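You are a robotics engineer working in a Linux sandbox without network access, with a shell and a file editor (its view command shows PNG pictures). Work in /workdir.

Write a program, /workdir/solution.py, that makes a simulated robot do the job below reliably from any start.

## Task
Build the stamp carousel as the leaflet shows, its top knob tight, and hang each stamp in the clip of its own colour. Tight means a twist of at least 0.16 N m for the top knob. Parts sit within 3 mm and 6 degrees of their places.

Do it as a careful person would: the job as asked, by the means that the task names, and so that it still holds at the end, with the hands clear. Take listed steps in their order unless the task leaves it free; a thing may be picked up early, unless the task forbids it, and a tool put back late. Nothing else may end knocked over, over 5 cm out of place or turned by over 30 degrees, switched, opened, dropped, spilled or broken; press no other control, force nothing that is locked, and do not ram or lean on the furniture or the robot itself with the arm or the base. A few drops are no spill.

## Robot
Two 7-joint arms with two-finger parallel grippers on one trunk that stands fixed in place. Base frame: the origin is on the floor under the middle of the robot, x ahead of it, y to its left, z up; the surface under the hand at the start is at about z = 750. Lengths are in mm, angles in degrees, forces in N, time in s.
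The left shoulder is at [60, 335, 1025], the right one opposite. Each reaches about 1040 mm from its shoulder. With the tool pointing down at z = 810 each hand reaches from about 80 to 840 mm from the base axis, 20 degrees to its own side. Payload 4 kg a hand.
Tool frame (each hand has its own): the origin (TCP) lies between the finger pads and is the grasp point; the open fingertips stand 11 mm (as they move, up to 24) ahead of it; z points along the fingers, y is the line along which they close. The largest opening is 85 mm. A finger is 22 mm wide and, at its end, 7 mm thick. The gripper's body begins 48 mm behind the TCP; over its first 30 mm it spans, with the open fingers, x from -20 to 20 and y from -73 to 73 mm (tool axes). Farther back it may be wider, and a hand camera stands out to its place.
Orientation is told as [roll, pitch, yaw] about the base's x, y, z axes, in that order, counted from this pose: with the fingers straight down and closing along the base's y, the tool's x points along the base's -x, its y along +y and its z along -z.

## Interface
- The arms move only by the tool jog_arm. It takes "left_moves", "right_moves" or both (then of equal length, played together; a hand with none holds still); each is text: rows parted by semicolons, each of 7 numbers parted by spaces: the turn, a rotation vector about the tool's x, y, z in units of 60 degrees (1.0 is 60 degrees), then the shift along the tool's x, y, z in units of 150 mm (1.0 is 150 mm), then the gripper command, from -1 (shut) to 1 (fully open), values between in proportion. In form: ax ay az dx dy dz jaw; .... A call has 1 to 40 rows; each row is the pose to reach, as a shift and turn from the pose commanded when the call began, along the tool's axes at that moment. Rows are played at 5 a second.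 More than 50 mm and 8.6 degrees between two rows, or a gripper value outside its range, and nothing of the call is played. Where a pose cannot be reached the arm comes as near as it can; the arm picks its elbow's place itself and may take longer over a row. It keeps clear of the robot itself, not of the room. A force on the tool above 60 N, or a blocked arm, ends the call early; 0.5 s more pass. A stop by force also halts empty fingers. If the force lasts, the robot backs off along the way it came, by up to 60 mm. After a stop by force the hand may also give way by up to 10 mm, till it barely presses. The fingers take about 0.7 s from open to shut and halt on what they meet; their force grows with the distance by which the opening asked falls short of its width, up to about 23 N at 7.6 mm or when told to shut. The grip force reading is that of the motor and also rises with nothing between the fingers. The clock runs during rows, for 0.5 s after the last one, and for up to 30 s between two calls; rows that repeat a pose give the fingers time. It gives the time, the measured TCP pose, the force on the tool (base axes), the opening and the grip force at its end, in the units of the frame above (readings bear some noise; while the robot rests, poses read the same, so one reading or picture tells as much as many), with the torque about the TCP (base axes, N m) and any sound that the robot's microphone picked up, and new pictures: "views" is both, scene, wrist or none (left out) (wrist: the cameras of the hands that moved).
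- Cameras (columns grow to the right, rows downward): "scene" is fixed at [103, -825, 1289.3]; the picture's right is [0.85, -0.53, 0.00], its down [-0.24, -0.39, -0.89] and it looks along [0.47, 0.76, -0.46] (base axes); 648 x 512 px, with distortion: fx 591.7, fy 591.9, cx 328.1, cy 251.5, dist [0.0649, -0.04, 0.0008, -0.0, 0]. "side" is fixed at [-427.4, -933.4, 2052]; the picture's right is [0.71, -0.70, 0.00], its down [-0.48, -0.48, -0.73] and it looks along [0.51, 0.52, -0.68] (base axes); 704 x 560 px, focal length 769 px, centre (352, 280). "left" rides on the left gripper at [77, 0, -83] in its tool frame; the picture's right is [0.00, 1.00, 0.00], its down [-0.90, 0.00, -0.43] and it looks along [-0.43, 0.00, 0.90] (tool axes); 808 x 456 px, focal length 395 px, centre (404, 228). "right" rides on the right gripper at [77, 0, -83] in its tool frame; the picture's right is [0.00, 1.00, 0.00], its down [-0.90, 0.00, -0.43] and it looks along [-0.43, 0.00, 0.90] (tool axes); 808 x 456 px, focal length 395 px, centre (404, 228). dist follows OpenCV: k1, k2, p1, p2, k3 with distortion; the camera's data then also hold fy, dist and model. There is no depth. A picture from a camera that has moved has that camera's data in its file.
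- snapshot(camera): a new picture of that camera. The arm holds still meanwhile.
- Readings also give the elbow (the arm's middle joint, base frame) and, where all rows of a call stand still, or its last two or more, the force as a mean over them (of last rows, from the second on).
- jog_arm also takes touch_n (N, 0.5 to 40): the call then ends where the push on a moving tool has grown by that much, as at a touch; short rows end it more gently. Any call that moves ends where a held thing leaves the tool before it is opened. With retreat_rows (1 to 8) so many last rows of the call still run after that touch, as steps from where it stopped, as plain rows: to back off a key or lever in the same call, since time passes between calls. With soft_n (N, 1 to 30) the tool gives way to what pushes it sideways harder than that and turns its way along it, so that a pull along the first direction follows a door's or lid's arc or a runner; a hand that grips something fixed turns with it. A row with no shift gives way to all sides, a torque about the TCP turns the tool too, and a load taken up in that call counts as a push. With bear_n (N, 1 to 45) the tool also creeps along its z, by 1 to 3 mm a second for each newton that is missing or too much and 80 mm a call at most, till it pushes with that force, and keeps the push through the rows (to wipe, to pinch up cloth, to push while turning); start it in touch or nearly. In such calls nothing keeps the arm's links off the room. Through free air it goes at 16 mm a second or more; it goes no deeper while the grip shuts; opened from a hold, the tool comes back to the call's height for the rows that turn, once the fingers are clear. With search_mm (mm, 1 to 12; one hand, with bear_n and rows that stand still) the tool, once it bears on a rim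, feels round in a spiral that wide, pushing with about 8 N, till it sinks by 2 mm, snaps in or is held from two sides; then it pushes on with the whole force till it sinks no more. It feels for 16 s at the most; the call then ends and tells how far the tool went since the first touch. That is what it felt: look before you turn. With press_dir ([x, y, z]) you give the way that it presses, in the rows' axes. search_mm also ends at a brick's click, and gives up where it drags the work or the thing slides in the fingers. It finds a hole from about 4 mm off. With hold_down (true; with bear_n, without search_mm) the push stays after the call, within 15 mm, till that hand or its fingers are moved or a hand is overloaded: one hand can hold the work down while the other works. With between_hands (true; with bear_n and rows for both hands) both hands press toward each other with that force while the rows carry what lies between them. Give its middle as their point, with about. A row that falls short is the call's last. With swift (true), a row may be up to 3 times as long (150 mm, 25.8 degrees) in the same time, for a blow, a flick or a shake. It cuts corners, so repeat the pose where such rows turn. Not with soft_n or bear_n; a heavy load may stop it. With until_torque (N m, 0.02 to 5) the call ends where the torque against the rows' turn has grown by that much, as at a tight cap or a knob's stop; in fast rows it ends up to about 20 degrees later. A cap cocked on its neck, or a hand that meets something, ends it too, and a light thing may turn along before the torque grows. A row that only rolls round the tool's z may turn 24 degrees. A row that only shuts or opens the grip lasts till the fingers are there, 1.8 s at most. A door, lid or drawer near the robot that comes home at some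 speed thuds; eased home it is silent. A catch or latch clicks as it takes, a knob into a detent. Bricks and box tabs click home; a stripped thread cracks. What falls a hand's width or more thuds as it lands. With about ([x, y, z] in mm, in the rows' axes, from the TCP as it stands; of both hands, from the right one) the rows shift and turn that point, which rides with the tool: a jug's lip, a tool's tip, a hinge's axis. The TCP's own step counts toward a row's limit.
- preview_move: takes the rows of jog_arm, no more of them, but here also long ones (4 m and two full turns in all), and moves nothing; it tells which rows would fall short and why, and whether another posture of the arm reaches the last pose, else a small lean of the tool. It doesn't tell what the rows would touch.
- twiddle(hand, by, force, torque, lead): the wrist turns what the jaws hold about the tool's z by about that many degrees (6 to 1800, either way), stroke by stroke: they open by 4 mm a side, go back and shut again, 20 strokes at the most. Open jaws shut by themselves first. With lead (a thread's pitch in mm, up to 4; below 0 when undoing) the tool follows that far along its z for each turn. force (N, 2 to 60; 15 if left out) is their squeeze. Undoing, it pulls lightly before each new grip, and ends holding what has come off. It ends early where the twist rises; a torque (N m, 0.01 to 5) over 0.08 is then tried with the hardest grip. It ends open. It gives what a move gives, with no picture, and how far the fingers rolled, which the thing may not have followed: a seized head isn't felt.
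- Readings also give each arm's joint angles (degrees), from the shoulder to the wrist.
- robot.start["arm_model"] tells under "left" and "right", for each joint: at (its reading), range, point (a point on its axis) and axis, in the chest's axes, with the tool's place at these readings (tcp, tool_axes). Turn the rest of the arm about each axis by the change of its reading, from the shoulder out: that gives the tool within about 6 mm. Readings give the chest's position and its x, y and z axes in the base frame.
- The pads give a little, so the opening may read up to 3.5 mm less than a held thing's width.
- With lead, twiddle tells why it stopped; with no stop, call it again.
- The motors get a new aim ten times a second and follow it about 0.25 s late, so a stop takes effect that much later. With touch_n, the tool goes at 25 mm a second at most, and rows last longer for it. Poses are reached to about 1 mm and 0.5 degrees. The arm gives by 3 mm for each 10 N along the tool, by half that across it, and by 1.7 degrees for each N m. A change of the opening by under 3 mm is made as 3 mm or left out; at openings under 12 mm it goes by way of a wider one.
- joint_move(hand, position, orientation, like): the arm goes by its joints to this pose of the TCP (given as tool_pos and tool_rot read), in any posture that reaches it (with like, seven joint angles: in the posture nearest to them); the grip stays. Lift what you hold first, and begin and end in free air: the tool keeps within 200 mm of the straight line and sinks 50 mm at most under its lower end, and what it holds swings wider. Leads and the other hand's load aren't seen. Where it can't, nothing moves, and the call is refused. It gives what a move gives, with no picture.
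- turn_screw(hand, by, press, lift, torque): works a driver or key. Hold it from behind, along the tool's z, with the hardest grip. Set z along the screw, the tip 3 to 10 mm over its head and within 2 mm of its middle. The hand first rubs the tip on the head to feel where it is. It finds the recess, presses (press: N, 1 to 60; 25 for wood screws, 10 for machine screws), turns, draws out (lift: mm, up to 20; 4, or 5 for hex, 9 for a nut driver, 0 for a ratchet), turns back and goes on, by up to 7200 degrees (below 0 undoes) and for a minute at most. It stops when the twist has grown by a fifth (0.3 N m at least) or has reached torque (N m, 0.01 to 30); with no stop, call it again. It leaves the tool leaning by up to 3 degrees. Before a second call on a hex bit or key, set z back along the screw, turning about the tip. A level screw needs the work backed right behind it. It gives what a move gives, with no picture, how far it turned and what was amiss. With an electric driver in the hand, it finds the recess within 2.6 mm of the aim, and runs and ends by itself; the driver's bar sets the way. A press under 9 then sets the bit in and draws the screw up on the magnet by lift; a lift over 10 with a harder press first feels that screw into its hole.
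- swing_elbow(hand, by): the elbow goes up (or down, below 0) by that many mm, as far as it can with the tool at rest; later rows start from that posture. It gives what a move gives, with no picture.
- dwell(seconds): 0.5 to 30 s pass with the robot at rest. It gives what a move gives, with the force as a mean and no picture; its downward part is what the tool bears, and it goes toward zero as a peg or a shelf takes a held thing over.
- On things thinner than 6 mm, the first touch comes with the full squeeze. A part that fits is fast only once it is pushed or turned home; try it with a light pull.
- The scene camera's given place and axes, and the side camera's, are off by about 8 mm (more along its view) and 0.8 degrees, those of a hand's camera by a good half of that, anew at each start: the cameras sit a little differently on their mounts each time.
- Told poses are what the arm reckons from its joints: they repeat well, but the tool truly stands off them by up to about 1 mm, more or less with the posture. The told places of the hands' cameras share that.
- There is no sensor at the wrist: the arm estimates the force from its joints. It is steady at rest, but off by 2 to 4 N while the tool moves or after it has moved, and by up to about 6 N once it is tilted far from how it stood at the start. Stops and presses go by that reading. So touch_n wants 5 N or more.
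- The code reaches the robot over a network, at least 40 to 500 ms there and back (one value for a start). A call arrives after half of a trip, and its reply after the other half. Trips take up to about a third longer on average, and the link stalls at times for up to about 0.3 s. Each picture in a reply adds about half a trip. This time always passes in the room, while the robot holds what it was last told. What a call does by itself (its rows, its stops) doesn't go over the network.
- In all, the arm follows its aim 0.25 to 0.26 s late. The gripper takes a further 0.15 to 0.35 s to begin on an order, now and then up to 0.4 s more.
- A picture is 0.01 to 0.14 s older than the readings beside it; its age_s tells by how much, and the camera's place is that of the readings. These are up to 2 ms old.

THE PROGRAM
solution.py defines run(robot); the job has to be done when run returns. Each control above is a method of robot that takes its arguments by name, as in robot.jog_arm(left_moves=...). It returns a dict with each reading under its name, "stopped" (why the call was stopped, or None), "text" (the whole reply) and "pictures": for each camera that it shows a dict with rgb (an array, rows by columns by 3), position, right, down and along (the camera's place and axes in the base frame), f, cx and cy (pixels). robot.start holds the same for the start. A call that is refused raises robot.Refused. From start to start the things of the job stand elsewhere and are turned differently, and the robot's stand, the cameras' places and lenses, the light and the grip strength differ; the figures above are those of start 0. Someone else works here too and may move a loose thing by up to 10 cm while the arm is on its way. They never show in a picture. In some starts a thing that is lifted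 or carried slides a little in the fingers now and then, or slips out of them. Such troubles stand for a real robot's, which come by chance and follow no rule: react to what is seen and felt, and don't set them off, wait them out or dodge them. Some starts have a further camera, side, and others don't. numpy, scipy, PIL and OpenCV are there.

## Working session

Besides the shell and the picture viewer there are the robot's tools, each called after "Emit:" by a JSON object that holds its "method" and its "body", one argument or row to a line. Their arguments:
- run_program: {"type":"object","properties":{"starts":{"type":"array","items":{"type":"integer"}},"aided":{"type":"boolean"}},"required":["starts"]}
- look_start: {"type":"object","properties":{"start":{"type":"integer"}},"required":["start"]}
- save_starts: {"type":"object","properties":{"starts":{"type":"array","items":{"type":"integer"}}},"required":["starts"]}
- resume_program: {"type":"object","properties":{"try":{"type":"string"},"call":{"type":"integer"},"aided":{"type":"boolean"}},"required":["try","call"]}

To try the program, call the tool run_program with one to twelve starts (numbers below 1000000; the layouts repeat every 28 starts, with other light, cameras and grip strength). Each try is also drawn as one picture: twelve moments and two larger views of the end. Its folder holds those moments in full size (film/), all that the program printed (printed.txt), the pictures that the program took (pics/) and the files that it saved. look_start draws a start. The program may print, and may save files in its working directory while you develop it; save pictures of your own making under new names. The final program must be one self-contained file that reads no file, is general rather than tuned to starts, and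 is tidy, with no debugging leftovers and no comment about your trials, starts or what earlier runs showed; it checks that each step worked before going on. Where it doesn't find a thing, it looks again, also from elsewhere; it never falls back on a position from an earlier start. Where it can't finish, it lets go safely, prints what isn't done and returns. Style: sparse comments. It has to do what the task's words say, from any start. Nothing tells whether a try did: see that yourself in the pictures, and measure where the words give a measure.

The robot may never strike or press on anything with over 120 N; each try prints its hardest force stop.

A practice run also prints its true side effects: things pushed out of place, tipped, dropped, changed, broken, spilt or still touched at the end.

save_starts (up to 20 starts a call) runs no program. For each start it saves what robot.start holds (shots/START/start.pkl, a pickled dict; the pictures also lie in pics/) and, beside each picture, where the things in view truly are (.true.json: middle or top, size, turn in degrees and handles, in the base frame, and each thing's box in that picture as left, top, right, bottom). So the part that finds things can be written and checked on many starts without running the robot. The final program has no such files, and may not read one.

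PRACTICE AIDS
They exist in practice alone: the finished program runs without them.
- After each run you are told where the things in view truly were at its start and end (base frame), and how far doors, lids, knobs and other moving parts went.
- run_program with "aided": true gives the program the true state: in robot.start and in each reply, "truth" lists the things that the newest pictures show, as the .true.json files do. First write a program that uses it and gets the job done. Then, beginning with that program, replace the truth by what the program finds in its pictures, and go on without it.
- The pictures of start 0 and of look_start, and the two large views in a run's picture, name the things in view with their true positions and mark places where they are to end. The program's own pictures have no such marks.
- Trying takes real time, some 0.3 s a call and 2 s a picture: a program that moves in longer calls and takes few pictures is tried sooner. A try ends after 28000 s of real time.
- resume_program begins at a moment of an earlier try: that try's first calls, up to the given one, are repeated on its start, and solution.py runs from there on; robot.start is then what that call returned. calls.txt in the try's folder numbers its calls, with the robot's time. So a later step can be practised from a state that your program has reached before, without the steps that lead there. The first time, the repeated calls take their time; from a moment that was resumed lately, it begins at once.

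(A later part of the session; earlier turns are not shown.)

Emit:
{"method": "run_program", "body": {
  "starts": [14,15,16,18],
  "aided": true
}}

```text
start 14: the program ran to its end; ended at 1734 s after 756 calls; force stops 0; side effects: none; picture: runs/026_start14/film.png
truly, at the start (base frame, mm): carousel foot middle [599.0, -104.0, 834.0], turned 144.0 degrees; spindle sleeve middle [384.0, 67.0, 784.0], turned 126.0 degrees; large clip wheel middle [598.0, 232.0, 766.0], turned -170.0 degrees; red handled stamp middle [458.0, 80.0, 788.0], turned 78.0 degrees; yellow handled stamp middle [471.0, 194.0, 788.0], turned -95.0 degrees; green handled stamp middle [627.0, 7.0, 762.0], turned -172.0 degrees; blue handled stamp middle [354.0, 295.0, 762.0], turned -172.0 degrees; spindle sleeve middle [516.0, -368.0, 784.0], turned 34.0 degrees; small clip wheel middle [643.0, -412.0, 766.0], turned 96.0 degrees; pink handled stamp middle [558.0, -283.0, 783.0], turned 138.0 degrees; orange handled stamp middle [350.0, -451.0, 775.0], turned -42.0 degrees; teal handled stamp middle [428.0, -351.0, 783.0], turned 6.0 degrees; purple handled stamp middle [427.0, -408.0, 783.0], turned -2.0 degrees; top knob middle [390.0, -244.0, 772.0], turned 52.0 degrees; small stamp board middle [509.0, -345.0, 754.0], turned -89.0 degrees; large stamp board middle [512.0, 149.0, 754.0], turned -89.0 degrees
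truly, at the end (base frame, mm): carousel foot middle [415.0, -61.0, 834.0], turned 139.0 degrees; spindle sleeve middle [415.0, -60.0, 863.0], turned 153.0 degrees; large clip wheel middle [415.0, -61.0, 828.0], turned 87.0 degrees; red handled stamp middle [418.0, 3.0, 814.0], turned 177.0 degrees; yellow handled stamp middle [351.0, -58.0, 814.0], turned -93.0 degrees; green handled stamp middle [412.0, -125.0, 814.0], turned 2.0 degrees; blue handled stamp middle [479.0, -64.0, 814.0], turned 96.0 degrees; spindle sleeve middle [415.0, -60.0, 794.0], turned 150.0 degrees; small clip wheel middle [415.0, -61.0, 897.0], turned 131.0 degrees; pink handled stamp middle [388.0, -31.0, 887.0], turned -139.0 degrees; orange handled stamp middle [385.0, -87.0, 887.0], turned -40.0 degrees; teal handled stamp middle [441.0, -90.0, 887.0], turned -53.0 degrees; purple handled stamp middle [446.0, -33.0, 887.0], turned -52.0 degrees; top knob middle [415.0, -61.0, 921.0], turned 170.0 degrees; small stamp board middle [509.0, -345.0, 754.0], turned -89.0 degrees; large stamp board middle [512.0, 149.0, 754.0], turned -89.0 degrees
the left hand found no way there
test drop of the red stamp
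test drop of the green stamp
test drop of the second sleeve
the right hand found no way there
test drop of the knob
test drop of the teal stamp
The carousel is built and all stamps hang.

start 15: the program ran to its end; ended at 3965 s after 1167 calls; force stops 0; side effects: none; picture: runs/026_start15/film.png
truly, at the start (base frame, mm): carousel foot middle [565.0, -89.0, 834.0], turned 117.0 degrees; spindle sleeve middle [606.0, 156.0, 776.0], turned 19.0 degrees; large clip wheel middle [499.0, 302.0, 766.0], turned 152.0 degrees; red handled stamp middle [328.0, 244.0, 788.0], turned -29.0 degrees; yellow handled stamp middle [342.0, 319.0, 788.0], turned -30.0 degrees; green handled stamp middle [489.0, 150.0, 788.0], turned 23.0 degrees; blue handled stamp middle [393.0, 116.0, 788.0], turned -60.0 degrees; spindle sleeve middle [414.0, -394.0, 784.0], turned 37.0 degrees; small clip wheel middle [563.0, -385.0, 766.0], turned -96.0 degrees; pink handled stamp middle [377.0, -198.0, 783.0], turned 101.0 degrees; orange handled stamp middle [294.0, -368.0, 762.0], turned 97.0 degrees; teal handled stamp middle [425.0, -273.0, 783.0], turned -134.0 degrees; purple handled stamp middle [608.0, -204.0, 775.0], turned 133.0 degrees; top knob middle [559.0, -257.0, 772.0], turned -24.0 degrees; small stamp board middle [481.0, -313.0, 754.0], turned -97.0 degrees; large stamp board middle [423.0, 210.0, 754.0], turned -94.0 degrees
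truly, at the end (base frame, mm): carousel foot middle [460.0, -16.0, 834.0], turned 111.0 degrees; spindle sleeve middle [459.0, -16.0, 794.0], turned 20.0 degrees; large clip wheel middle [460.0, -16.0, 829.0], turned -135.0 degrees; red handled stamp middle [414.0, -62.0, 811.0], turned -45.0 degrees; yellow handled stamp middle [507.0, -63.0, 815.0], turned 20.0 degrees; green handled stamp middle [484.0, 237.0, 770.0], turned 59.0 degrees; blue handled stamp middle [414.0, 29.0, 815.0], turned -134.0 degrees; spindle sleeve middle [491.0, 135.0, 784.0], turned -122.0 degrees; small clip wheel middle [563.0, -385.0, 766.0], turned -96.0 degrees; pink handled stamp middle [377.0, -198.0, 783.0], turned 101.0 degrees; orange handled stamp middle [294.0, -368.0, 762.0], turned 97.0 degrees; teal handled stamp middle [425.0, -273.0, 783.0], turned -134.0 degrees; purple handled stamp middle [608.0, -204.0, 775.0], turned 133.0 degrees; top knob middle [559.0, -257.0, 772.0], turned -24.0 degrees; large stamp board middle [424.0, 211.0, 754.0], turned -94.0 degrees; leaflet middle [879.0, 185.0, 883.0], turned -90.0 degrees
the left hand found no way there
the blue stamp slipped out of the fingers
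test drop of the blue stamp
the green stamp slipped out of the fingers
the green stamp was not found
the green stamp was not found
the green stamp was not found
the green stamp was not found
the green stamp was not found
the green stamp was not found
the green stamp was not found
the green stamp was not found
the green stamp was not found
the green stamp was not found
the green stamp was not found
the green stamp was not found
the green stamp was not found
the green stamp was not found
the green stamp was not found
the green stamp was not found
the green stamp was not found
the green stamp was not found
the green stamp was not found
the green stamp was not found
the green stamp was not found
the green stamp was not found
the green stamp was not found
the second sleeve slipped out of the fingers
test drop of the second sleeve
the second sleeve was not found
the second sleeve is no longer where it was
the left hand found no way there
the left hand found no way there
the left hand found no way there
the left hand found no way there
the second sleeve could not be mounted
Not done: the small wheel is not in its place; the green stamp is not in its place; the pink stamp is not in its place; the orange stamp is not in its place; the teal stamp is not in its place; the purple stamp is not in its place; the knob is not in its place; the second sleeve is not in its place; the knob is not tight

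start 16: the program ran to its end; ended at 1633 s after 644 calls; force stops 0; side effects: none; picture: runs/026_start16/film.png
truly, at the start (base frame, mm): carousel foot middle [516.0, 13.0, 834.0], turned 110.0 degrees; spindle sleeve middle [656.0, 144.0, 776.0], turned -142.0 degrees; large clip wheel middle [621.0, 346.0, 766.0], turned -162.0 degrees; red handled stamp middle [644.0, 231.0, 788.0], turned -172.0 degrees; yellow handled stamp middle [516.0, 175.0, 786.0], turned -101.0 degrees; green handled stamp middle [336.0, 227.0, 762.0], turned -58.0 degrees; blue handled stamp middle [407.0, 179.0, 788.0], turned 97.0 degrees; spindle sleeve middle [419.0, -196.0, 784.0], turned -108.0 degrees; small clip wheel middle [591.0, -229.0, 766.0], turned -86.0 degrees; pink handled stamp middle [676.0, -148.0, 762.0], turned 85.0 degrees; orange handled stamp middle [440.0, -148.0, 783.0], turned -10.0 degrees; teal handled stamp middle [331.0, -298.0, 762.0], turned -11.0 degrees; purple handled stamp middle [378.0, -243.0, 783.0], turned 32.0 degrees; top knob middle [411.0, -389.0, 764.0], turned 41.0 degrees; small stamp board middle [506.0, -244.0, 754.0], turned -88.0 degrees; large stamp board middle [509.0, 291.0, 754.0], turned -86.0 degrees
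truly, at the end (base frame, mm): carousel foot middle [516.0, 13.0, 834.0], turned 110.0 degrees; spindle sleeve middle [516.0, 13.0, 863.0], turned -24.0 degrees; large clip wheel middle [516.0, 13.0, 828.0], turned 134.0 degrees; red handled stamp middle [470.0, 59.0, 814.0], turned -134.0 degrees; yellow handled stamp middle [469.0, -33.0, 815.0], turned -46.0 degrees; green handled stamp middle [560.0, -33.0, 814.0], turned 56.0 degrees; blue handled stamp middle [562.0, 58.0, 815.0], turned 134.0 degrees; spindle sleeve middle [516.0, 12.0, 794.0], turned -6.0 degrees; small clip wheel middle [495.0, -61.0, 799.0], turned -49.0 degrees; pink handled stamp middle [676.0, -148.0, 762.0], turned 85.0 degrees; orange handled stamp middle [440.0, -148.0, 783.0], turned -10.0 degrees; teal handled stamp middle [331.0, -298.0, 762.0], turned -11.0 degrees; purple handled stamp middle [378.0, -243.0, 783.0], turned 32.0 degrees; top knob middle [411.0, -389.0, 764.0], turned 41.0 degrees; large stamp board middle [509.0, 291.0, 754.0], turned -86.0 degrees; small stamp board middle [506.0, -244.0, 754.0], turned -88.0 degrees
the left hand found no way there
test drop of the green stamp
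test drop of the second sleeve
the right hand found no way there
test drop of the small wheel
the small wheel was not found
the small wheel was not found
the small wheel was not found
the small wheel was not found
the small wheel was not found
the small wheel was not found
the small wheel could not be mounted
Not done: the small wheel is not in its place; the pink stamp is not in its place; the orange stamp is not in its place; the teal stamp is not in its place; the purple stamp is not in its place; the knob is not in its place; the knob is not tight

start 18: the program ran to its end; ended at 1638 s after 767 calls; force stops 0; side effects: none; picture: runs/026_start18/film.png
truly, at the start (base frame, mm): carousel foot middle [495.0, -40.0, 834.0], turned -4.0 degrees; spindle sleeve middle [530.0, 92.0, 776.0], turned -51.0 degrees; large clip wheel middle [553.0, 329.0, 766.0], turned -118.0 degrees; red handled stamp middle [273.0, 319.0, 784.0], turned 16.0 degrees; yellow handled stamp middle [320.0, 261.0, 788.0], turned 170.0 degrees; green handled stamp middle [243.0, 171.0, 762.0], turned -115.0 degrees; blue handled stamp middle [426.0, 93.0, 780.0], turned -170.0 degrees; spindle sleeve middle [370.0, -296.0, 784.0], turned -49.0 degrees; small clip wheel middle [556.0, -360.0, 766.0], turned -174.0 degrees; pink handled stamp middle [412.0, -297.0, 783.0], turned -102.0 degrees; orange handled stamp middle [275.0, -233.0, 762.0], turned -104.0 degrees; teal handled stamp middle [339.0, -372.0, 783.0], turned -84.0 degrees; purple handled stamp middle [479.0, -208.0, 783.0], turned 42.0 degrees; top knob middle [309.0, -290.0, 772.0], turned -16.0 degrees; small stamp board middle [441.0, -300.0, 754.0], turned -97.0 degrees; large stamp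 board middle [426.0, 233.0, 754.0], turned -90.0 degrees
truly, at the end (base frame, mm): carousel foot middle [495.0, -41.0, 834.0], turned -4.0 degrees; spindle sleeve middle [496.0, -40.0, 863.0], turned -68.0 degrees; large clip wheel middle [495.0, -41.0, 828.0], turned 65.0 degrees; red handled stamp middle [523.0, 17.0, 814.0], turned 156.0 degrees; yellow handled stamp middle [437.0, -13.0, 814.0], turned -109.0 degrees; green handled stamp middle [469.0, -99.0, 814.0], turned -16.0 degrees; blue handled stamp middle [553.0, -68.0, 814.0], turned 75.0 degrees; spindle sleeve middle [495.0, -41.0, 794.0], turned 77.0 degrees; small clip wheel middle [495.0, -40.0, 897.0], turned 109.0 degrees; pink handled stamp middle [412.0, -297.0, 783.0], turned -102.0 degrees; orange handled stamp middle [275.0, -233.0, 762.0], turned -104.0 degrees; teal handled stamp middle [339.0, -372.0, 783.0], turned -84.0 degrees; purple handled stamp middle [479.0, -208.0, 783.0], turned 42.0 degrees; top knob middle [693.0, -235.0, 763.0], turned -30.0 degrees; small stamp board middle [441.0, -300.0, 754.0], turned -97.0 degrees; large stamp board middle [426.0, 233.0, 754.0], turned -90.0 degrees
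the left hand found no way there
the way for the red stamp has changed
test drop of the red stamp
test drop of the second sleeve
the right hand found no way there
the small wheel cannot be made out in the fingers
the right hand found no way there
test drop of the knob
the knob is no longer where it was
there is no way to take the knob
the knob is no longer where it was
the knob was not found
the knob was not found
the knob was not found
there is no way to take the knob
the knob could not be mounted
Not done: the pink stamp is not in its place; the orange stamp is not in its place; the teal stamp is not in its place; the purple stamp is not in its place; the knob is not in its place; the knob is not tight
```

```bash
cd /workdir && ls runs/026_start15 && cat src/i_job.py
```

```text
calls.txt
film
film.png
fits0.png
fits1.png
fits2.png
fits3.png
fits4.png
log.txt
looks.pkl
pics
printed.txt
solution.py


class Job(Planner):
    """Handles the parts, step by step."""

    twisted = False

    def check_pick(self, arm, part):
        """Looks whether the part and its neighbours still lie as they did."""
        view = arm.look()
        near = [other for other in self.loose() if across(other.centre - part.centre) < 120 and not other.trusted]
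        gone = self.doubted([view], near)
        if gone:
            self.forget(gone)
            raise Mishap(f"the {gone[0].name} is no longer where it was")
        return view

    def pick(self, part, route, grip):
        arm = self.take(route.arm)
        arm.travel(route)
        if arm.aim.p[2] > route.hover.p[2] + 15:
            self.check_pick(arm, part)
        arm.opening = grip.opening
        arm.descend(route)
        arm.jaws(grip.opening)
        view, trial = self.check_pick(arm, part), part.at(part.pose)
        fit([resting(trial, 3)], [view], WIDE_FIT, self.scene.parts)
        seen = agreement(trial, [view], self.scene.parts) > BELIEVABLE - 0.1
        pose, there, part.trusted = trial.pose if seen else part.pose, seen or part.trusted, False
        tool = grip.tool(pose)
        if there and arm.slide(backed(tool, 25)) and arm.creep(tool, 10):
            arm.jaws(0)
            grip.width = grip.width if grip.firm else max(arm.width, 10)
            if abs(arm.width + 1 - grip.width) < 4:
                self.forget([part])
                arm.held, arm.grip, part.pose = part, grip, pose
                return arm
            arm.jaws(grip.opening)
        arm.slide(route.hover)
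        if part is not self.foot:
            self.forget([part])
        raise Mishap(f"the {part.name} could not be taken")

    def lift(self, arm):
        start = arm.aim
        if not (arm.slide(start + 12 * UP, step=6) and arm.slide(start + 70 * UP)):
            raise Mishap(f"the {arm.held.name} could not be lifted")
        self.check_hold(arm, arm.look())

    def release(self, arm, back=45):
        part = arm.let_go()
        self.scene.parts.append(part)
        arm.jaws(arm.grip.width + 9)
        arm.slide(backed(arm.aim, back), step=20)
        return part

    def put_down(self, arm, avoid=None):
        part = arm.held
        spots = self.free_spots(arm, part, avoid) or self.free_spots(arm, part)
        slants = (0, ON_EDGE, None) if is_wheel(part) else (0, *LYING, None)
        route = next(filter(None, (self.rest_route(arm, part, arm.grip, slant, spots) for slant in slants)), None)
        if route is None:
            raise Trouble(f"there is no room to put the {part.name} down")
        rest = route.goal @ arm.grip.pose
        self.take(arm).go(route)
        self.check_hold(arm, arm.look())
        arm.slide(arm.grip.tool(rest + 8 * UP))
        arm.slide(arm.grip.tool(rest + -1 * UP), step=4, touch_n=6)
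        self.release(arm)
        view = arm.look()
        fit([resting(part, 3)], [view], WIDE_FIT, self.scene.parts)
        if agreement(part, [view], self.scene.parts) < BELIEVABLE:
            self.forget([part])

    def shift(self, part, avoid=None):
        """Stands or lays the part on a free spot. False if it cannot be taken as things lie."""
        plan = self.plan_shift(part, avoid)
        if plan:
            arm = self.pick(part, *plan[1:])
            self.lift(arm)
            self.put_down(arm, avoid)
        return bool(plan)

    def drag(self, part):
        """Pulls the part clear of its neighbours. False if the fingers cannot get at it."""
        plan = self.plan(part, self.pinches(part), self.drag_route)
        if plan:
            arm = self.pick(part, *plan[1:])
            route, height = self.drag_route(arm, part, arm.grip), arm.aim.p[2]
            if route:
                arm.slide(route.hover, route.goal, step=5, touch_n=10)
                arm.slide(arm.aim + (height - arm.aim.p[2]) * UP, step=4, touch_n=6)
            self.forget([self.release(arm)])
        return bool(plan)

    def make_room(self, part):
        """Moves whatever keeps the part from being mounted: things beside the carousel, itself or its neighbours."""
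        blockers = [other for other in self.in_the_way(self.site) if other is not part]
        if not (any(map(self.shift, blockers)) or self.shift(part, part if lean(part.pose.R) < 5 else None)
                or any(self.shift(other, part) for other in self.hindrances(part))
                or any(map(self.drag, sorted(blockers + [part], key=lambda other: lean(other.pose.R) < 5)))):
            self.forget([part])
            raise Mishap(f"there is no way to take the {part.name}")

    def tidy(self, wanted=None):
        """Empties the hands of all but the wanted part, and finds what was lost."""
        if self.foot not in self.scene.parts:
            self.leave_foot()
        for arm in self.arms:
            if arm.held and arm.held is not wanted:
                self.put_down(arm)
        lost = [part for part in self.missing() if part is wanted or part not in self.given_up]
        if lost and not any(arm.held for arm in self.arms):
            self.hunt()

    def move_foot(self):
        shift = (self.site - self.foot.pose.p) * (1, 1, 0)

        def onward(arm, foot, grip):
            tools = self.clear_way(foot, grip, [foot.pose + 10 * UP, foot.pose + shift + 10 * UP], need=4)
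            route = self.pick_route(arm, foot, grip)
            return tools and arm.trace(route.posture, tools)[1] < math.inf and route

        plan = self.plan(self.foot, self.grips(self.foot, SLANTED[:3]), onward)
        if not plan:
            raise Mishap("there is no way to carry the foot")
        arm = self.pick(self.foot, *plan[1:])
        start = arm.aim
        arm.slide(start + 15 * UP, step=5)
        arm.slide(start + 15 * UP + shift, step=12)
        self.leave_foot()

    def leave_foot(self):
        arm = min(self.arms, key=lambda arm: across(arm.tool.p - self.foot.pose.p) * (arm.held is not self.foot))
        if arm.held:
            arm.slide(arm.aim + -15 * UP, step=5, touch_n=18)
            arm.let_go()
        self.foot.pose = Pose([*self.foot.pose.p[:2], TABLE])
        self.scene.parts.append(self.foot)
        arm.jaws(40)
        arm.slide(arm.aim + 70 * UP, step=20)
        if not self.check_carousel([arm.look()]):
            self.find_carousel()

    def prepare(self):
        """Clears the ground round the carousel and brings the foot within reach of both arms."""
        self.choose_site()
        for _ in range(12):
            try:
                self.tidy()
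                if across(self.site - self.foot.pose.p) < 12:
                    self.site = self.foot.pose.p
                if any(map(self.shift, self.in_the_way(self.site))):
                    continue
                if across(self.site - self.foot.pose.p) < 12:
                    return
                self.move_foot()
            except Mishap as mishap:
                print(mishap)
                if self.foot in self.scene.parts and not self.missing():
                    self.find_carousel()
                    self.choose_site()

    def approach(self, arm, route):
        """Carries the part to the route's hover; measures it and the carousel from above and there."""
        arm.travel(route)
        if arm.aim.p[2] > route.hover.p[2] + 5:
            self.check_work(arm, route)
        arm.descend(route)
        self.check_work(arm, route)

    def check_work(self, arm, route=None):
        view, before, seat = arm.look(), arm.grip.pose, self.seat(arm.held)
        if not self.check_hold(arm, view):
            raise Mishap(f"the {arm.held.name} cannot be made out in the fingers")
        if not self.check_carousel([view]):
            self.find_carousel()
            raise Mishap("the carousel was not seen in its place")
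        change = before.offset(arm.grip.pose)
        if route and (across(self.seat(arm.held).p - seat.p) > 8 or np.linalg.norm(change[3:]) > 8):
            raise Mishap(f"the way for the {arm.held.name} has changed")

    def lower(self, arm, pose):
        """Lowers the held part over the spindle; its tip and the step below the thread are felt for."""
        goal = arm.grip.tool(pose)
        arm.slide(arm.grip.tool(Pose([*pose.p[:2], self.foot.pose.p[2] + SPINDLE_TOP + 3], pose.R)))
        start = arm.aim
        for _ in range(4):
            if arm.slide(goal, touch_n=6) or arm.tool.p[2] < goal.p[2] + 2.2:
                return
            arm.feel()
            goal = Pose([*arm.tool.p[:2], min(goal.p[2], arm.tool.p[2] + 1)], goal.R)
        arm.slide(Pose([*arm.tool.p[:2], start.p[2] + 15], start.R), step=15)
        raise Mishap(f"the {arm.held.name} did not go over the spindle")

    def slip_on(self, arm):
        seat = self.as_shown(arm.held)
        self.lower(arm, self.lowest_hold(arm.grip, seat))
        self.release(arm, 70).pose = seat

    def screw_on(self, arm):
        knob = arm.held
        seat = self.seat(knob)
        self.lower(arm, seat + UNSCREWED * UP)
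        arm.slide(arm.aim + -2 * UP, touch_n=5)
        self.scene.parts.append(arm.let_go())
        if lean(-arm.aim.R) > 3:
            arm.jaws(arm.grip.width + 12)
        self.tighten(arm, knob)

    def tighten(self, arm, knob):
        """Turns till the twist has stopped the fingers twice in a row."""
        self.twisted, stopped = False, False
        for _ in range(12):
            if arm.opening:
                grip = band_grip(knob, KNOB.bands[0], heading(arm.aim.R[:, 0]), 0)
                arm.slide(grip.tool(Pose(self.seat(knob).p + UP)))
            before, (rolled, stopped) = stopped, arm.twiddle(540)
            self.twisted = before and stopped and rolled < 60
            if self.twisted:
                break
        knob.pose = self.seat(knob)
        arm.slide(arm.aim + 60 * UP, step=20)

    def hang(self, arm):
        stamp = arm.held

        def way():
            return [arm.grip.tool(pose) for pose in self.clip_way(stamp)]

        before, mouth, _ = way()
        if arm.creep(before, 8) and arm.creep(mouth, 10):
            if self.check_carousel([arm.look()]) and across(way()[1].p - arm.tool.p) < 4:
                arm.slide(way()[2], step=5, touch_n=6)
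                self.release(arm)
                return
        arm.slide(before, before + 45 * UP, step=12)
        raise Mishap(f"the {stamp.name} did not enter its clip")

    def confirm(self, arm, part):
        """Checks that the part sits in its place, if need be from other sides too."""
        views = [arm.look()]
        if not (self.check_carousel(views) and self.seen_seated(part, views)):
            self.forget([part])
            if not self.seen_seated(part, self.find_carousel()):
                raise Mishap(f"the {part.name} is not in its place")

    def fetch(self, part):
        """Takes the part up for mounting; None if it first had to be looked for or moved."""
        if part in self.missing() and (part.pose is None or not self.seen_seated(part, self.find_carousel())):
            raise Mishap(f"the {part.name} was not found")
        if part.mounted:
            return None
        if part.shape is KNOB and self.straighten(self.parts["small wheel"]):
            self.straighten(self.parts["small wheel"])
        plan = self.plan(part, self.grips(part, (0,)), self.mount_route)
        if plan is None:
            self.make_room(part)
            return None
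        arm = self.pick(part, *plan[1:])
        self.lift(arm)
        return arm

    def mount(self, part):
        failures = 0
        for _ in range(20):
            if part.mounted or failures > 7:
                break
            self.unrest = 2.0 * max(0, failures - 1)
            try:
                if not self.mounted() and across(self.site - self.foot.pose.p) > 25:
                    self.prepare()
                self.site = self.foot.pose.p
                self.tidy(part if failures % 3 < 2 else None)
                arm = next((arm for arm in self.arms if arm.held is part), None) or self.fetch(part)
                route = arm and self.mount_route(arm, part, arm.grip)
                if route:
                    self.approach(arm, route)
                    (self.hang if is_stamp(part) else self.screw_on if part.shape is KNOB else self.slip_on)(arm)
                    self.confirm(arm, part)
                elif arm:
                    self.put_down(arm)
            except Mishap as mishap:
                print(mishap)
                failures += 1
        self.unrest = 0.0
        return part.mounted

    def straighten(self, part):
        """Sets a hanging stamp or the small wheel right, if it is askew. True if it was."""
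        goal, hangs = self.as_shown(part), is_stamp(part)
        way = [pose + UP * (5 if hangs else 1) for pose in (part.pose, goal)] + [goal]
        skip = [self.wheel_of(part)] if hangs else self.scene.parts

        def onward(arm, _, grip):
            tools = self.clear_way(part, grip, way, skip, 1)
            return tools and arm.route(tools)

        crooked = abs(part.pose.offset(goal)[5]) > (4.5 if hangs else 3)
        if hangs:
            neck = UP * part.shape.seat
            crooked |= lean(part.pose.R) > 5 or np.linalg.norm(goal(neck) - part.pose(neck)) > 2.7
        plan = crooked and part.mounted and self.plan(part, self.grips(part, SLANTED[:5 if hangs else 1]), onward)
        if plan:
            arm = self.pick(part, *plan[1:])
            arm.slide(*map(arm.grip.tool, way), step=5, touch_n=8)
            self.release(arm, 45 if hangs else 70)
            self.confirm(arm, part)
        return bool(plan)

    def inspect(self):
        """Looks the hanging stamps over. One that a second round of views misses too counts as lost."""
        self.tidy()
        doubted = list(filter(is_stamp, self.mounted()))
        for _ in range(2):
            if doubted:
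                views = self.find_carousel()
                doubted = [part for part in doubted if not self.seen_seated(part, views)]
        self.forget(doubted)
        for stamp in filter(is_stamp, self.mounted()):
            self.straighten(stamp)

    def stack(self, *names):
        for name in names:
            if not self.mount(self.parts[name]):
                raise Trouble(f"the {name} could not be mounted")

    def hang_all(self, colours):
        stamps = [self.parts[colour + " stamp"] for colour in colours]
        for _ in range(3):
            for stamp in sorted(stamps, key=lambda stamp: lean(stamp.pose.R) if stamp in self.loose() else 180):
                self.mount(stamp)
            try:
                self.inspect()
                if all(stamp.mounted for stamp in stamps):
                    return
            except Mishap as mishap:
                print(mishap)

    def tight(self):
        knob = self.parts["knob"]
        return self.twisted and knob.mounted and knob.pose.p[2] < self.seat(knob).p[2] + 2.7

    def fasten(self):
        """Screws the knob on, and goes back to it if it is not tight or not down."""
        knob = self.parts["knob"]
        for _ in range(3):
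            self.stack("knob")
            plan = not self.tight() and self.plan(knob, self.grips(knob, (0,)), self.pick_route)
            if not plan:
                return
            _, route, grip = plan
            try:
                arm = self.take(route.arm)
                arm.go(route)
                arm.jaws(grip.opening)
                self.tighten(arm, knob)
                self.confirm(arm, knob)
            except Mishap as mishap:
                print(mishap)

    def build(self):
        self.stack("first sleeve", "large wheel")
        self.hang_all(LARGE_COLOURS)
        self.stack("second sleeve", "small wheel")
        self.fasten()
        self.hang_all(LARGE_COLOURS + SMALL_COLOURS)

    def undone(self):
        names = [f"the {name} is not in its place" for name, part in self.parts.items() if not part.mounted]
        return names + ["the knob is not tight"] * (not self.tight())

    def finish(self):
        """Lets go of whatever is still held and takes the hands away."""
        for arm in sorted(self.arms, key=lambda arm: not arm.held):
            try:
                if arm.held is self.foot:
                    self.leave_foot()
                elif arm.held:
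                    self.put_down(arm)
            except Trouble:
                if arm.held:
                    arm.slide(arm.aim + (TABLE + 20 - arm.aim.p[2]) * UP, touch_n=6)
                    self.release(arm)
            try:
                arm.park()
            except Trouble:
                arm.slide(arm.aim + 60 * UP)


def run(robot):
    job = Job(robot)
    try:
        job.survey()
        job.prepare()
        job.build()
    except (Trouble, robot.Refused) as trouble:
        print(trouble)
    job.finish()
    print("Not done: " + "; ".join(job.undone()) if job.undone() else "The carousel is built and all stamps hang.")
```

```bash
cd /workdir && cat src/g_watch.py
```

```text
STACK = {"first sleeve": FOOT_TOP, "large wheel": FOOT_TOP + SLEEVE, "second sleeve": FOOT_TOP + SLEEVE + HUB,
         "small wheel": FOOT_TOP + 2 * SLEEVE + HUB, "knob": FOOT_TOP + 2 * SLEEVE + 2 * HUB}
UNSCREWED = 6.0
BELIEVABLE = 0.5
WIDE_FIT = 8, 5, 3, 2, 2


def is_stamp(part):
    return part.shape in (LARGE_STAMP, SMALL_STAMP)


def is_wheel(part):
    return part.shape in (LARGE_WHEEL, SMALL_WHEEL)


def resting(part, sideways):
    level = lean(part.pose.R) < 2.5
    return Prior(part, [sideways, sideways, 1.0] + [0.2 if level else 2.0] * 2 + [3 * sideways])


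class Watch:
    """Finds the parts with the hands' cameras and keeps track of them."""

    def __init__(self, robot):
        self.scene = Scene()
        self.arms = [Arm(robot, name, self.scene) for name in ("left", "right")]
        self.foot = Part("foot", FOOT)
        self.parts = {part.name: part for part in kit()}
        self.given_up, self.dice = [], np.random.default_rng(0)

    def loose(self):
        return [part for part in self.scene.parts if not part.mounted and part is not self.foot]

    def mounted(self):
        return [part for part in self.scene.parts if part.mounted]

    def missing(self):
        held = [arm.held for arm in self.arms]
        return [part for part in self.parts.values() if part not in self.scene.parts and part not in held]

    def forget(self, parts):
        self.scene.parts = self.scene.besides(*parts)
        for part in parts:
            part.mounted = False

    def wheel_of(self, stamp):
        return self.parts["large wheel" if stamp.shape is LARGE_STAMP else "small wheel"]

    def seat(self, part):
        """Where the part belongs. A stamp's label faces outward; the others keep their turn."""
        if not is_stamp(part):
            return stood_up(part.pose, self.foot.pose.p + UP * STACK[part.name])
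        wheel = self.wheel_of(part)
        out = wheel.pose.R @ toward(90 * wheel.colours.index(part.colours[0]))
        return Pose(wheel.pose(5 * UP) + wheel.shape.reach * out - part.shape.seat * UP, yawed(heading(out) + 90))

    def over_seat(self, part):
        if part.pose is None or is_stamp(part) and not self.wheel_of(part).mounted:
            return False
        off = part.pose.p - self.seat(part).p
        return across(off) < 35 and off[2] > -10

    def take(self, arm):
        for other in self.arms:
            if other is not arm:
                other.park()
        return arm

    def nearest(self, place):
        return min(self.arms, key=lambda arm: (not arm.held, across(place - arm.chain.shoulder)))

    def view_from(self, arm, place, side):
        """A picture with the camera high over that place, or as near as the arm gets."""
        place = np.r_[place[:2], TABLE + (290 if arm.held else 232)] - 77 * toward(side)
        place[:2] = np.minimum(place[:2], (self.scene.back, self.scene.wall - 130))
        out = (place - arm.chain.shoulder) * (1, 1, 0)
        place += unit(out) * (np.clip(across(out), 250, 600 if arm.held else 630) - across(out))
        route = arm.route([Pose(place, hand_down(side))])
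        if route is None:
            return []
        self.take(arm).go(route)
        if not arm.held and arm.width < 60:
            arm.jaws(85)
        return [arm.look()]

    def circle(self, place):
        """Pictures of a place from three sides."""
        arm, start = self.nearest(place), self.dice.uniform(-25, 25)
        sides = start + np.array([180, -100 * arm.side, 10 * arm.side])
        return [view for side in sides for view in self.view_from(arm, place + 95 * toward(side), side)]

    def tour(self, arm, middle):
        stops = (-290, 250, 180), (-150, 250, 180), (-60, 40, -90), (-60, 210, -90), (130, 250, 0), (-60, 400, 90)
        return [view for x, y, side in stops for view in self.view_from(arm, middle + (x, arm.side * y, 0), arm.side * side)]

    def survey(self):
        views = {arm: [arm.first] for arm in self.arms}
        score, pose = find_foot([arm.first for arm in self.arms])
        middle = pose.p if score > 0.2 else np.mean([arm.tool.p for arm in self.arms], 0) + (80, -40, 0)
        self.scene.wall = max(middle[1] + 520, 470)
        for shift in (0, -70, 70):
            for arm, own in views.items():
                own += self.tour(arm, middle + (shift, 0, 0))
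                calibrate_on_pads(own)
                balance_colours(own)
            everything = sum(views.values(), [])
            score, self.foot.pose = find_foot(everything)
            boards = find_boards(everything)
            if score > 0.3 and len(boards) == 2:
                break
        else:
            raise Trouble("the foot and the two boards were not found")
        priors = [Prior(part, [10, 10, 0.3, 0.05, 0.05, 5]) for part in [self.foot] + boards]
        fit(priors, everything, WIDE_FIT, calibrate=True)
        self.scene.set_boards(boards)
        self.scene.parts = [self.foot]
        self.seek(everything)
        for arm, own in views.items():
            near = [part for part in self.scene.parts if len(best_views(part.centre, own, 3)) > 2]
            fit([resting(part, 3) for part in near], own, (3, 2, 2), self.scene.parts, calibrate=True)
        self.mark_cloth(Plan(everything))

    def mark_cloth(self, plan):
        places = plan.places()[::5, ::5][plan.blur(plan.paint("cloth", TABLE + 15), 8)[::5, ::5] > 0.4]
        places = places[places[:, 0] < self.scene.back]
        for part in self.scene.parts:
            places = places[np.linalg.norm(places - part.centre[:2], axis=1) > part.shape.radius + 15]
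        self.scene.cloth = np.vstack([np.c_[places, np.full(len(places), TABLE + height)] for height in (15, 35)])

    def seek(self, views):
        for part in self.missing():
            score, pose = find(part, views, self.scene)
            if score > BELIEVABLE + (0.05 if part.colours else 0.1):
                part.trusted = part.pose is not None and difference(part, pose) < 3
                part.pose, part.label = pose, 0.0
                read_label(part, views, self.scene.parts)
                self.scene.parts.append(part)

    def doubted(self, views, parts):
        """The parts that the views show not to be where they were; those just nudged are followed."""
        gone = []
        for part in parts:
            score, share = np.array([likeness(part, view, self.scene.parts) for view in views]).T
            if share.max() > 0.7 and score @ share / share.sum() < BELIEVABLE:
                trial = part.at(part.pose)
                fit([resting(trial, 2)], views, WIDE_FIT, self.scene.parts)
                if agreement(trial, views, self.scene.parts) < BELIEVABLE - 0.1:
                    gone.append(part)
                else:
                    part.pose = trial.pose
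        return gone

    def review(self, views):
        if not views:
            return
        self.check_carousel(views)
        for part in filter(self.over_seat, self.missing()):
            self.seen_seated(part, views)
        self.forget(self.doubted(views, self.loose()))
        self.seek(views)

    def hunt(self):
        """Finds lost parts again: first round their last places, then all over the table."""
        for part in self.missing():
            if part in self.missing() and part.pose is not None:
                self.review(self.circle(part.centre))
        middle = np.mean([board.pose.p for board in self.scene.boards], 0) + (60, 0, 0)
        for arm in self.arms:
            if self.missing():
                self.review(self.tour(arm, middle + self.dice.uniform(-45, 45, 3)))
        self.given_up = self.missing()

    def check_hold(self, arm, view):
        """Measures how the part sits in the fingers. False if it cannot be made out there."""
        part, waist, others = arm.held, arm.grip.waist, self.scene.parts
        part.pose = view.tool @ arm.grip.pose
        read_label(part, [view], others)
        expected = outline(part, view, others)[2].sum() + 1e-6
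        jaws, axis = view.tool.R[:, 1], part.pose.R[:, 2]
        axes = np.c_[cross(jaws, axis), jaws, axis]

        def fitted(swing, shift, play, reaches=WIDE_FIT):
            trial = part.at(part.pose)
            Prior(trial, [1] * 6, pivot=waist).move(np.r_[-shift * UP, swing * jaws])
            fit([Prior(trial, [3, 0.5, play, 0.7, 5, 8], axes, waist)], [view], reaches, others)
            # A pose gains nothing by hiding edges, and large swings are unlikely.
            shown = min(1, outline(trial, view, others)[2].sum() / expected)
            swung = abs(part.pose.offset(trial.pose)[3:] @ jaws)
            return agreement(trial, [view], others) * math.sqrt(shown) - swung / 400, trial.pose

        score, pose = fitted(0, 0, 0.15, (3, 2, 2))
        results = [(score + 0.035, pose)]
        for swing, shift in grid((0, 8, -8, 18, -18), (0, 4, -3, 8)):
            if len(results) > 1 and max(score for score, _ in results) > 0.73:
                break
            results.append(fitted(swing, shift, 3))
        score, part.pose = max(results, key=lambda result: result[0])
        arm.grip.pose = view.tool.inverse() @ part.pose
        return score > BELIEVABLE - 0.1

    def carry_along(self, base, before):
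        """What hangs on the foot or on a wheel follows it."""
        for part in self.mounted():
            if base is self.foot:
                part.pose = part.pose + (base.pose.p - before.p)
            elif is_stamp(part) and self.wheel_of(part) is base:
                part.pose = base.pose @ before.inverse() @ part.pose

    def check_wheel(self, wheel, views, others):
        """Measures a mounted wheel's turn and tilt; it spins freely."""
        before, seat = wheel.pose, self.seat(wheel)
        others = [part for part in others if not (part.mounted and is_stamp(part) and self.wheel_of(part) is wheel)]

        def fitted(spin):
            trial = wheel.at(spun(seat, spin))
            fit([Prior(trial, [0.7, 0.7, 0.7, 1.5, 1.5, 8], pivot=np.zeros(3))], views, WIDE_FIT, others)
            return agreement(trial, views, others), trial.pose

        score, pose = fitted(0)
        if score < BELIEVABLE and max(likeness(wheel, view, others)[1] for view in views) > 0.2:
            spins = sorted(range(0, 360, 5), key=lambda spin: -agreement(wheel.at(spun(seat, spin)), views, others))
            score, pose = max([(score + 0.08, pose)] + [fitted(spin) for spin in spins[:3]], key=lambda result: result[0])
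        if score > 0.3:
            wheel.pose = pose
            self.carry_along(wheel, before)
        return score

    def check_carousel(self, views):
        """Measures where the foot and its wheels stand. False if the views do not show them there."""
        others = self.scene.parts + [arm.held for arm in self.arms if arm.held]
        before = self.foot.pose
        fit([Prior(self.foot, [3, 3, 0.7, 0.1, 0.1, 0.1], pivot=np.zeros(3))], views, WIDE_FIT, others)
        self.carry_along(self.foot, before)
        scores = [self.check_wheel(wheel, views, others) for wheel in filter(is_wheel, self.mounted())]
        return agreement(self.foot, views, others) > 0.4 or max(scores, default=0) > BELIEVABLE

    def find_carousel(self):
        for _ in range(3):
            views, before = self.circle(self.foot.pose.p), self.foot.pose
            if views and self.check_carousel(views):
                return views
            score, pose = find_foot(views) if views else (0, None)
            if score > 0.3:
                before, self.foot.pose = self.foot.pose, pose
                self.carry_along(self.foot, before)
                if self.check_carousel(views):
                    return views
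        raise Trouble("the carousel is no longer to be found")

    def seen_seated(self, part, views):
        """True if the views show the part in its place, or so near it that it need only be set right there."""
        seat, pivot = self.seat(part), UP * (part.shape.seat if is_stamp(part) else 0)
        others = self.scene.besides(part)

        def fitted(pose):
            trial = part.at(pose)
            if is_wheel(part):
                self.check_wheel(trial, views, others)
            else:
                fit([Prior(trial, [1.5, 1.5, 1.5, 3, 3, 10], pivot=pivot)], views, WIDE_FIT, others)
            off = np.linalg.norm(trial.pose(pivot) - pose(pivot))
            near = off < 3 + 2 * is_stamp(part) and lean(trial.pose.R) < 6 + 9 * is_stamp(part)
            return agreement(trial, views, others) * near, trial.pose

        starts = [seat] + [seat + UNSCREWED * UP] * (part.shape is KNOB)
        if is_stamp(part):
            starts = [stood_up(part.pose, seat.p)] * (across(part.centre - seat.p) < 10) + [spun(seat, a) for a in (0, 30, -30)]
        score, pose = 0, None
        for start in starts:
            if score < 0.68:
                score, pose = max((score, pose), fitted(start), key=lambda result: result[0])
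        # An empty clip looks a little like its stamp in a single view.
        if score < BELIEVABLE + (0.05 if is_stamp(part) and len(views) < 2 else -0.07):
            return False
        self.scene.parts = others + [part]
        part.pose, part.mounted = pose, True
        return True
```

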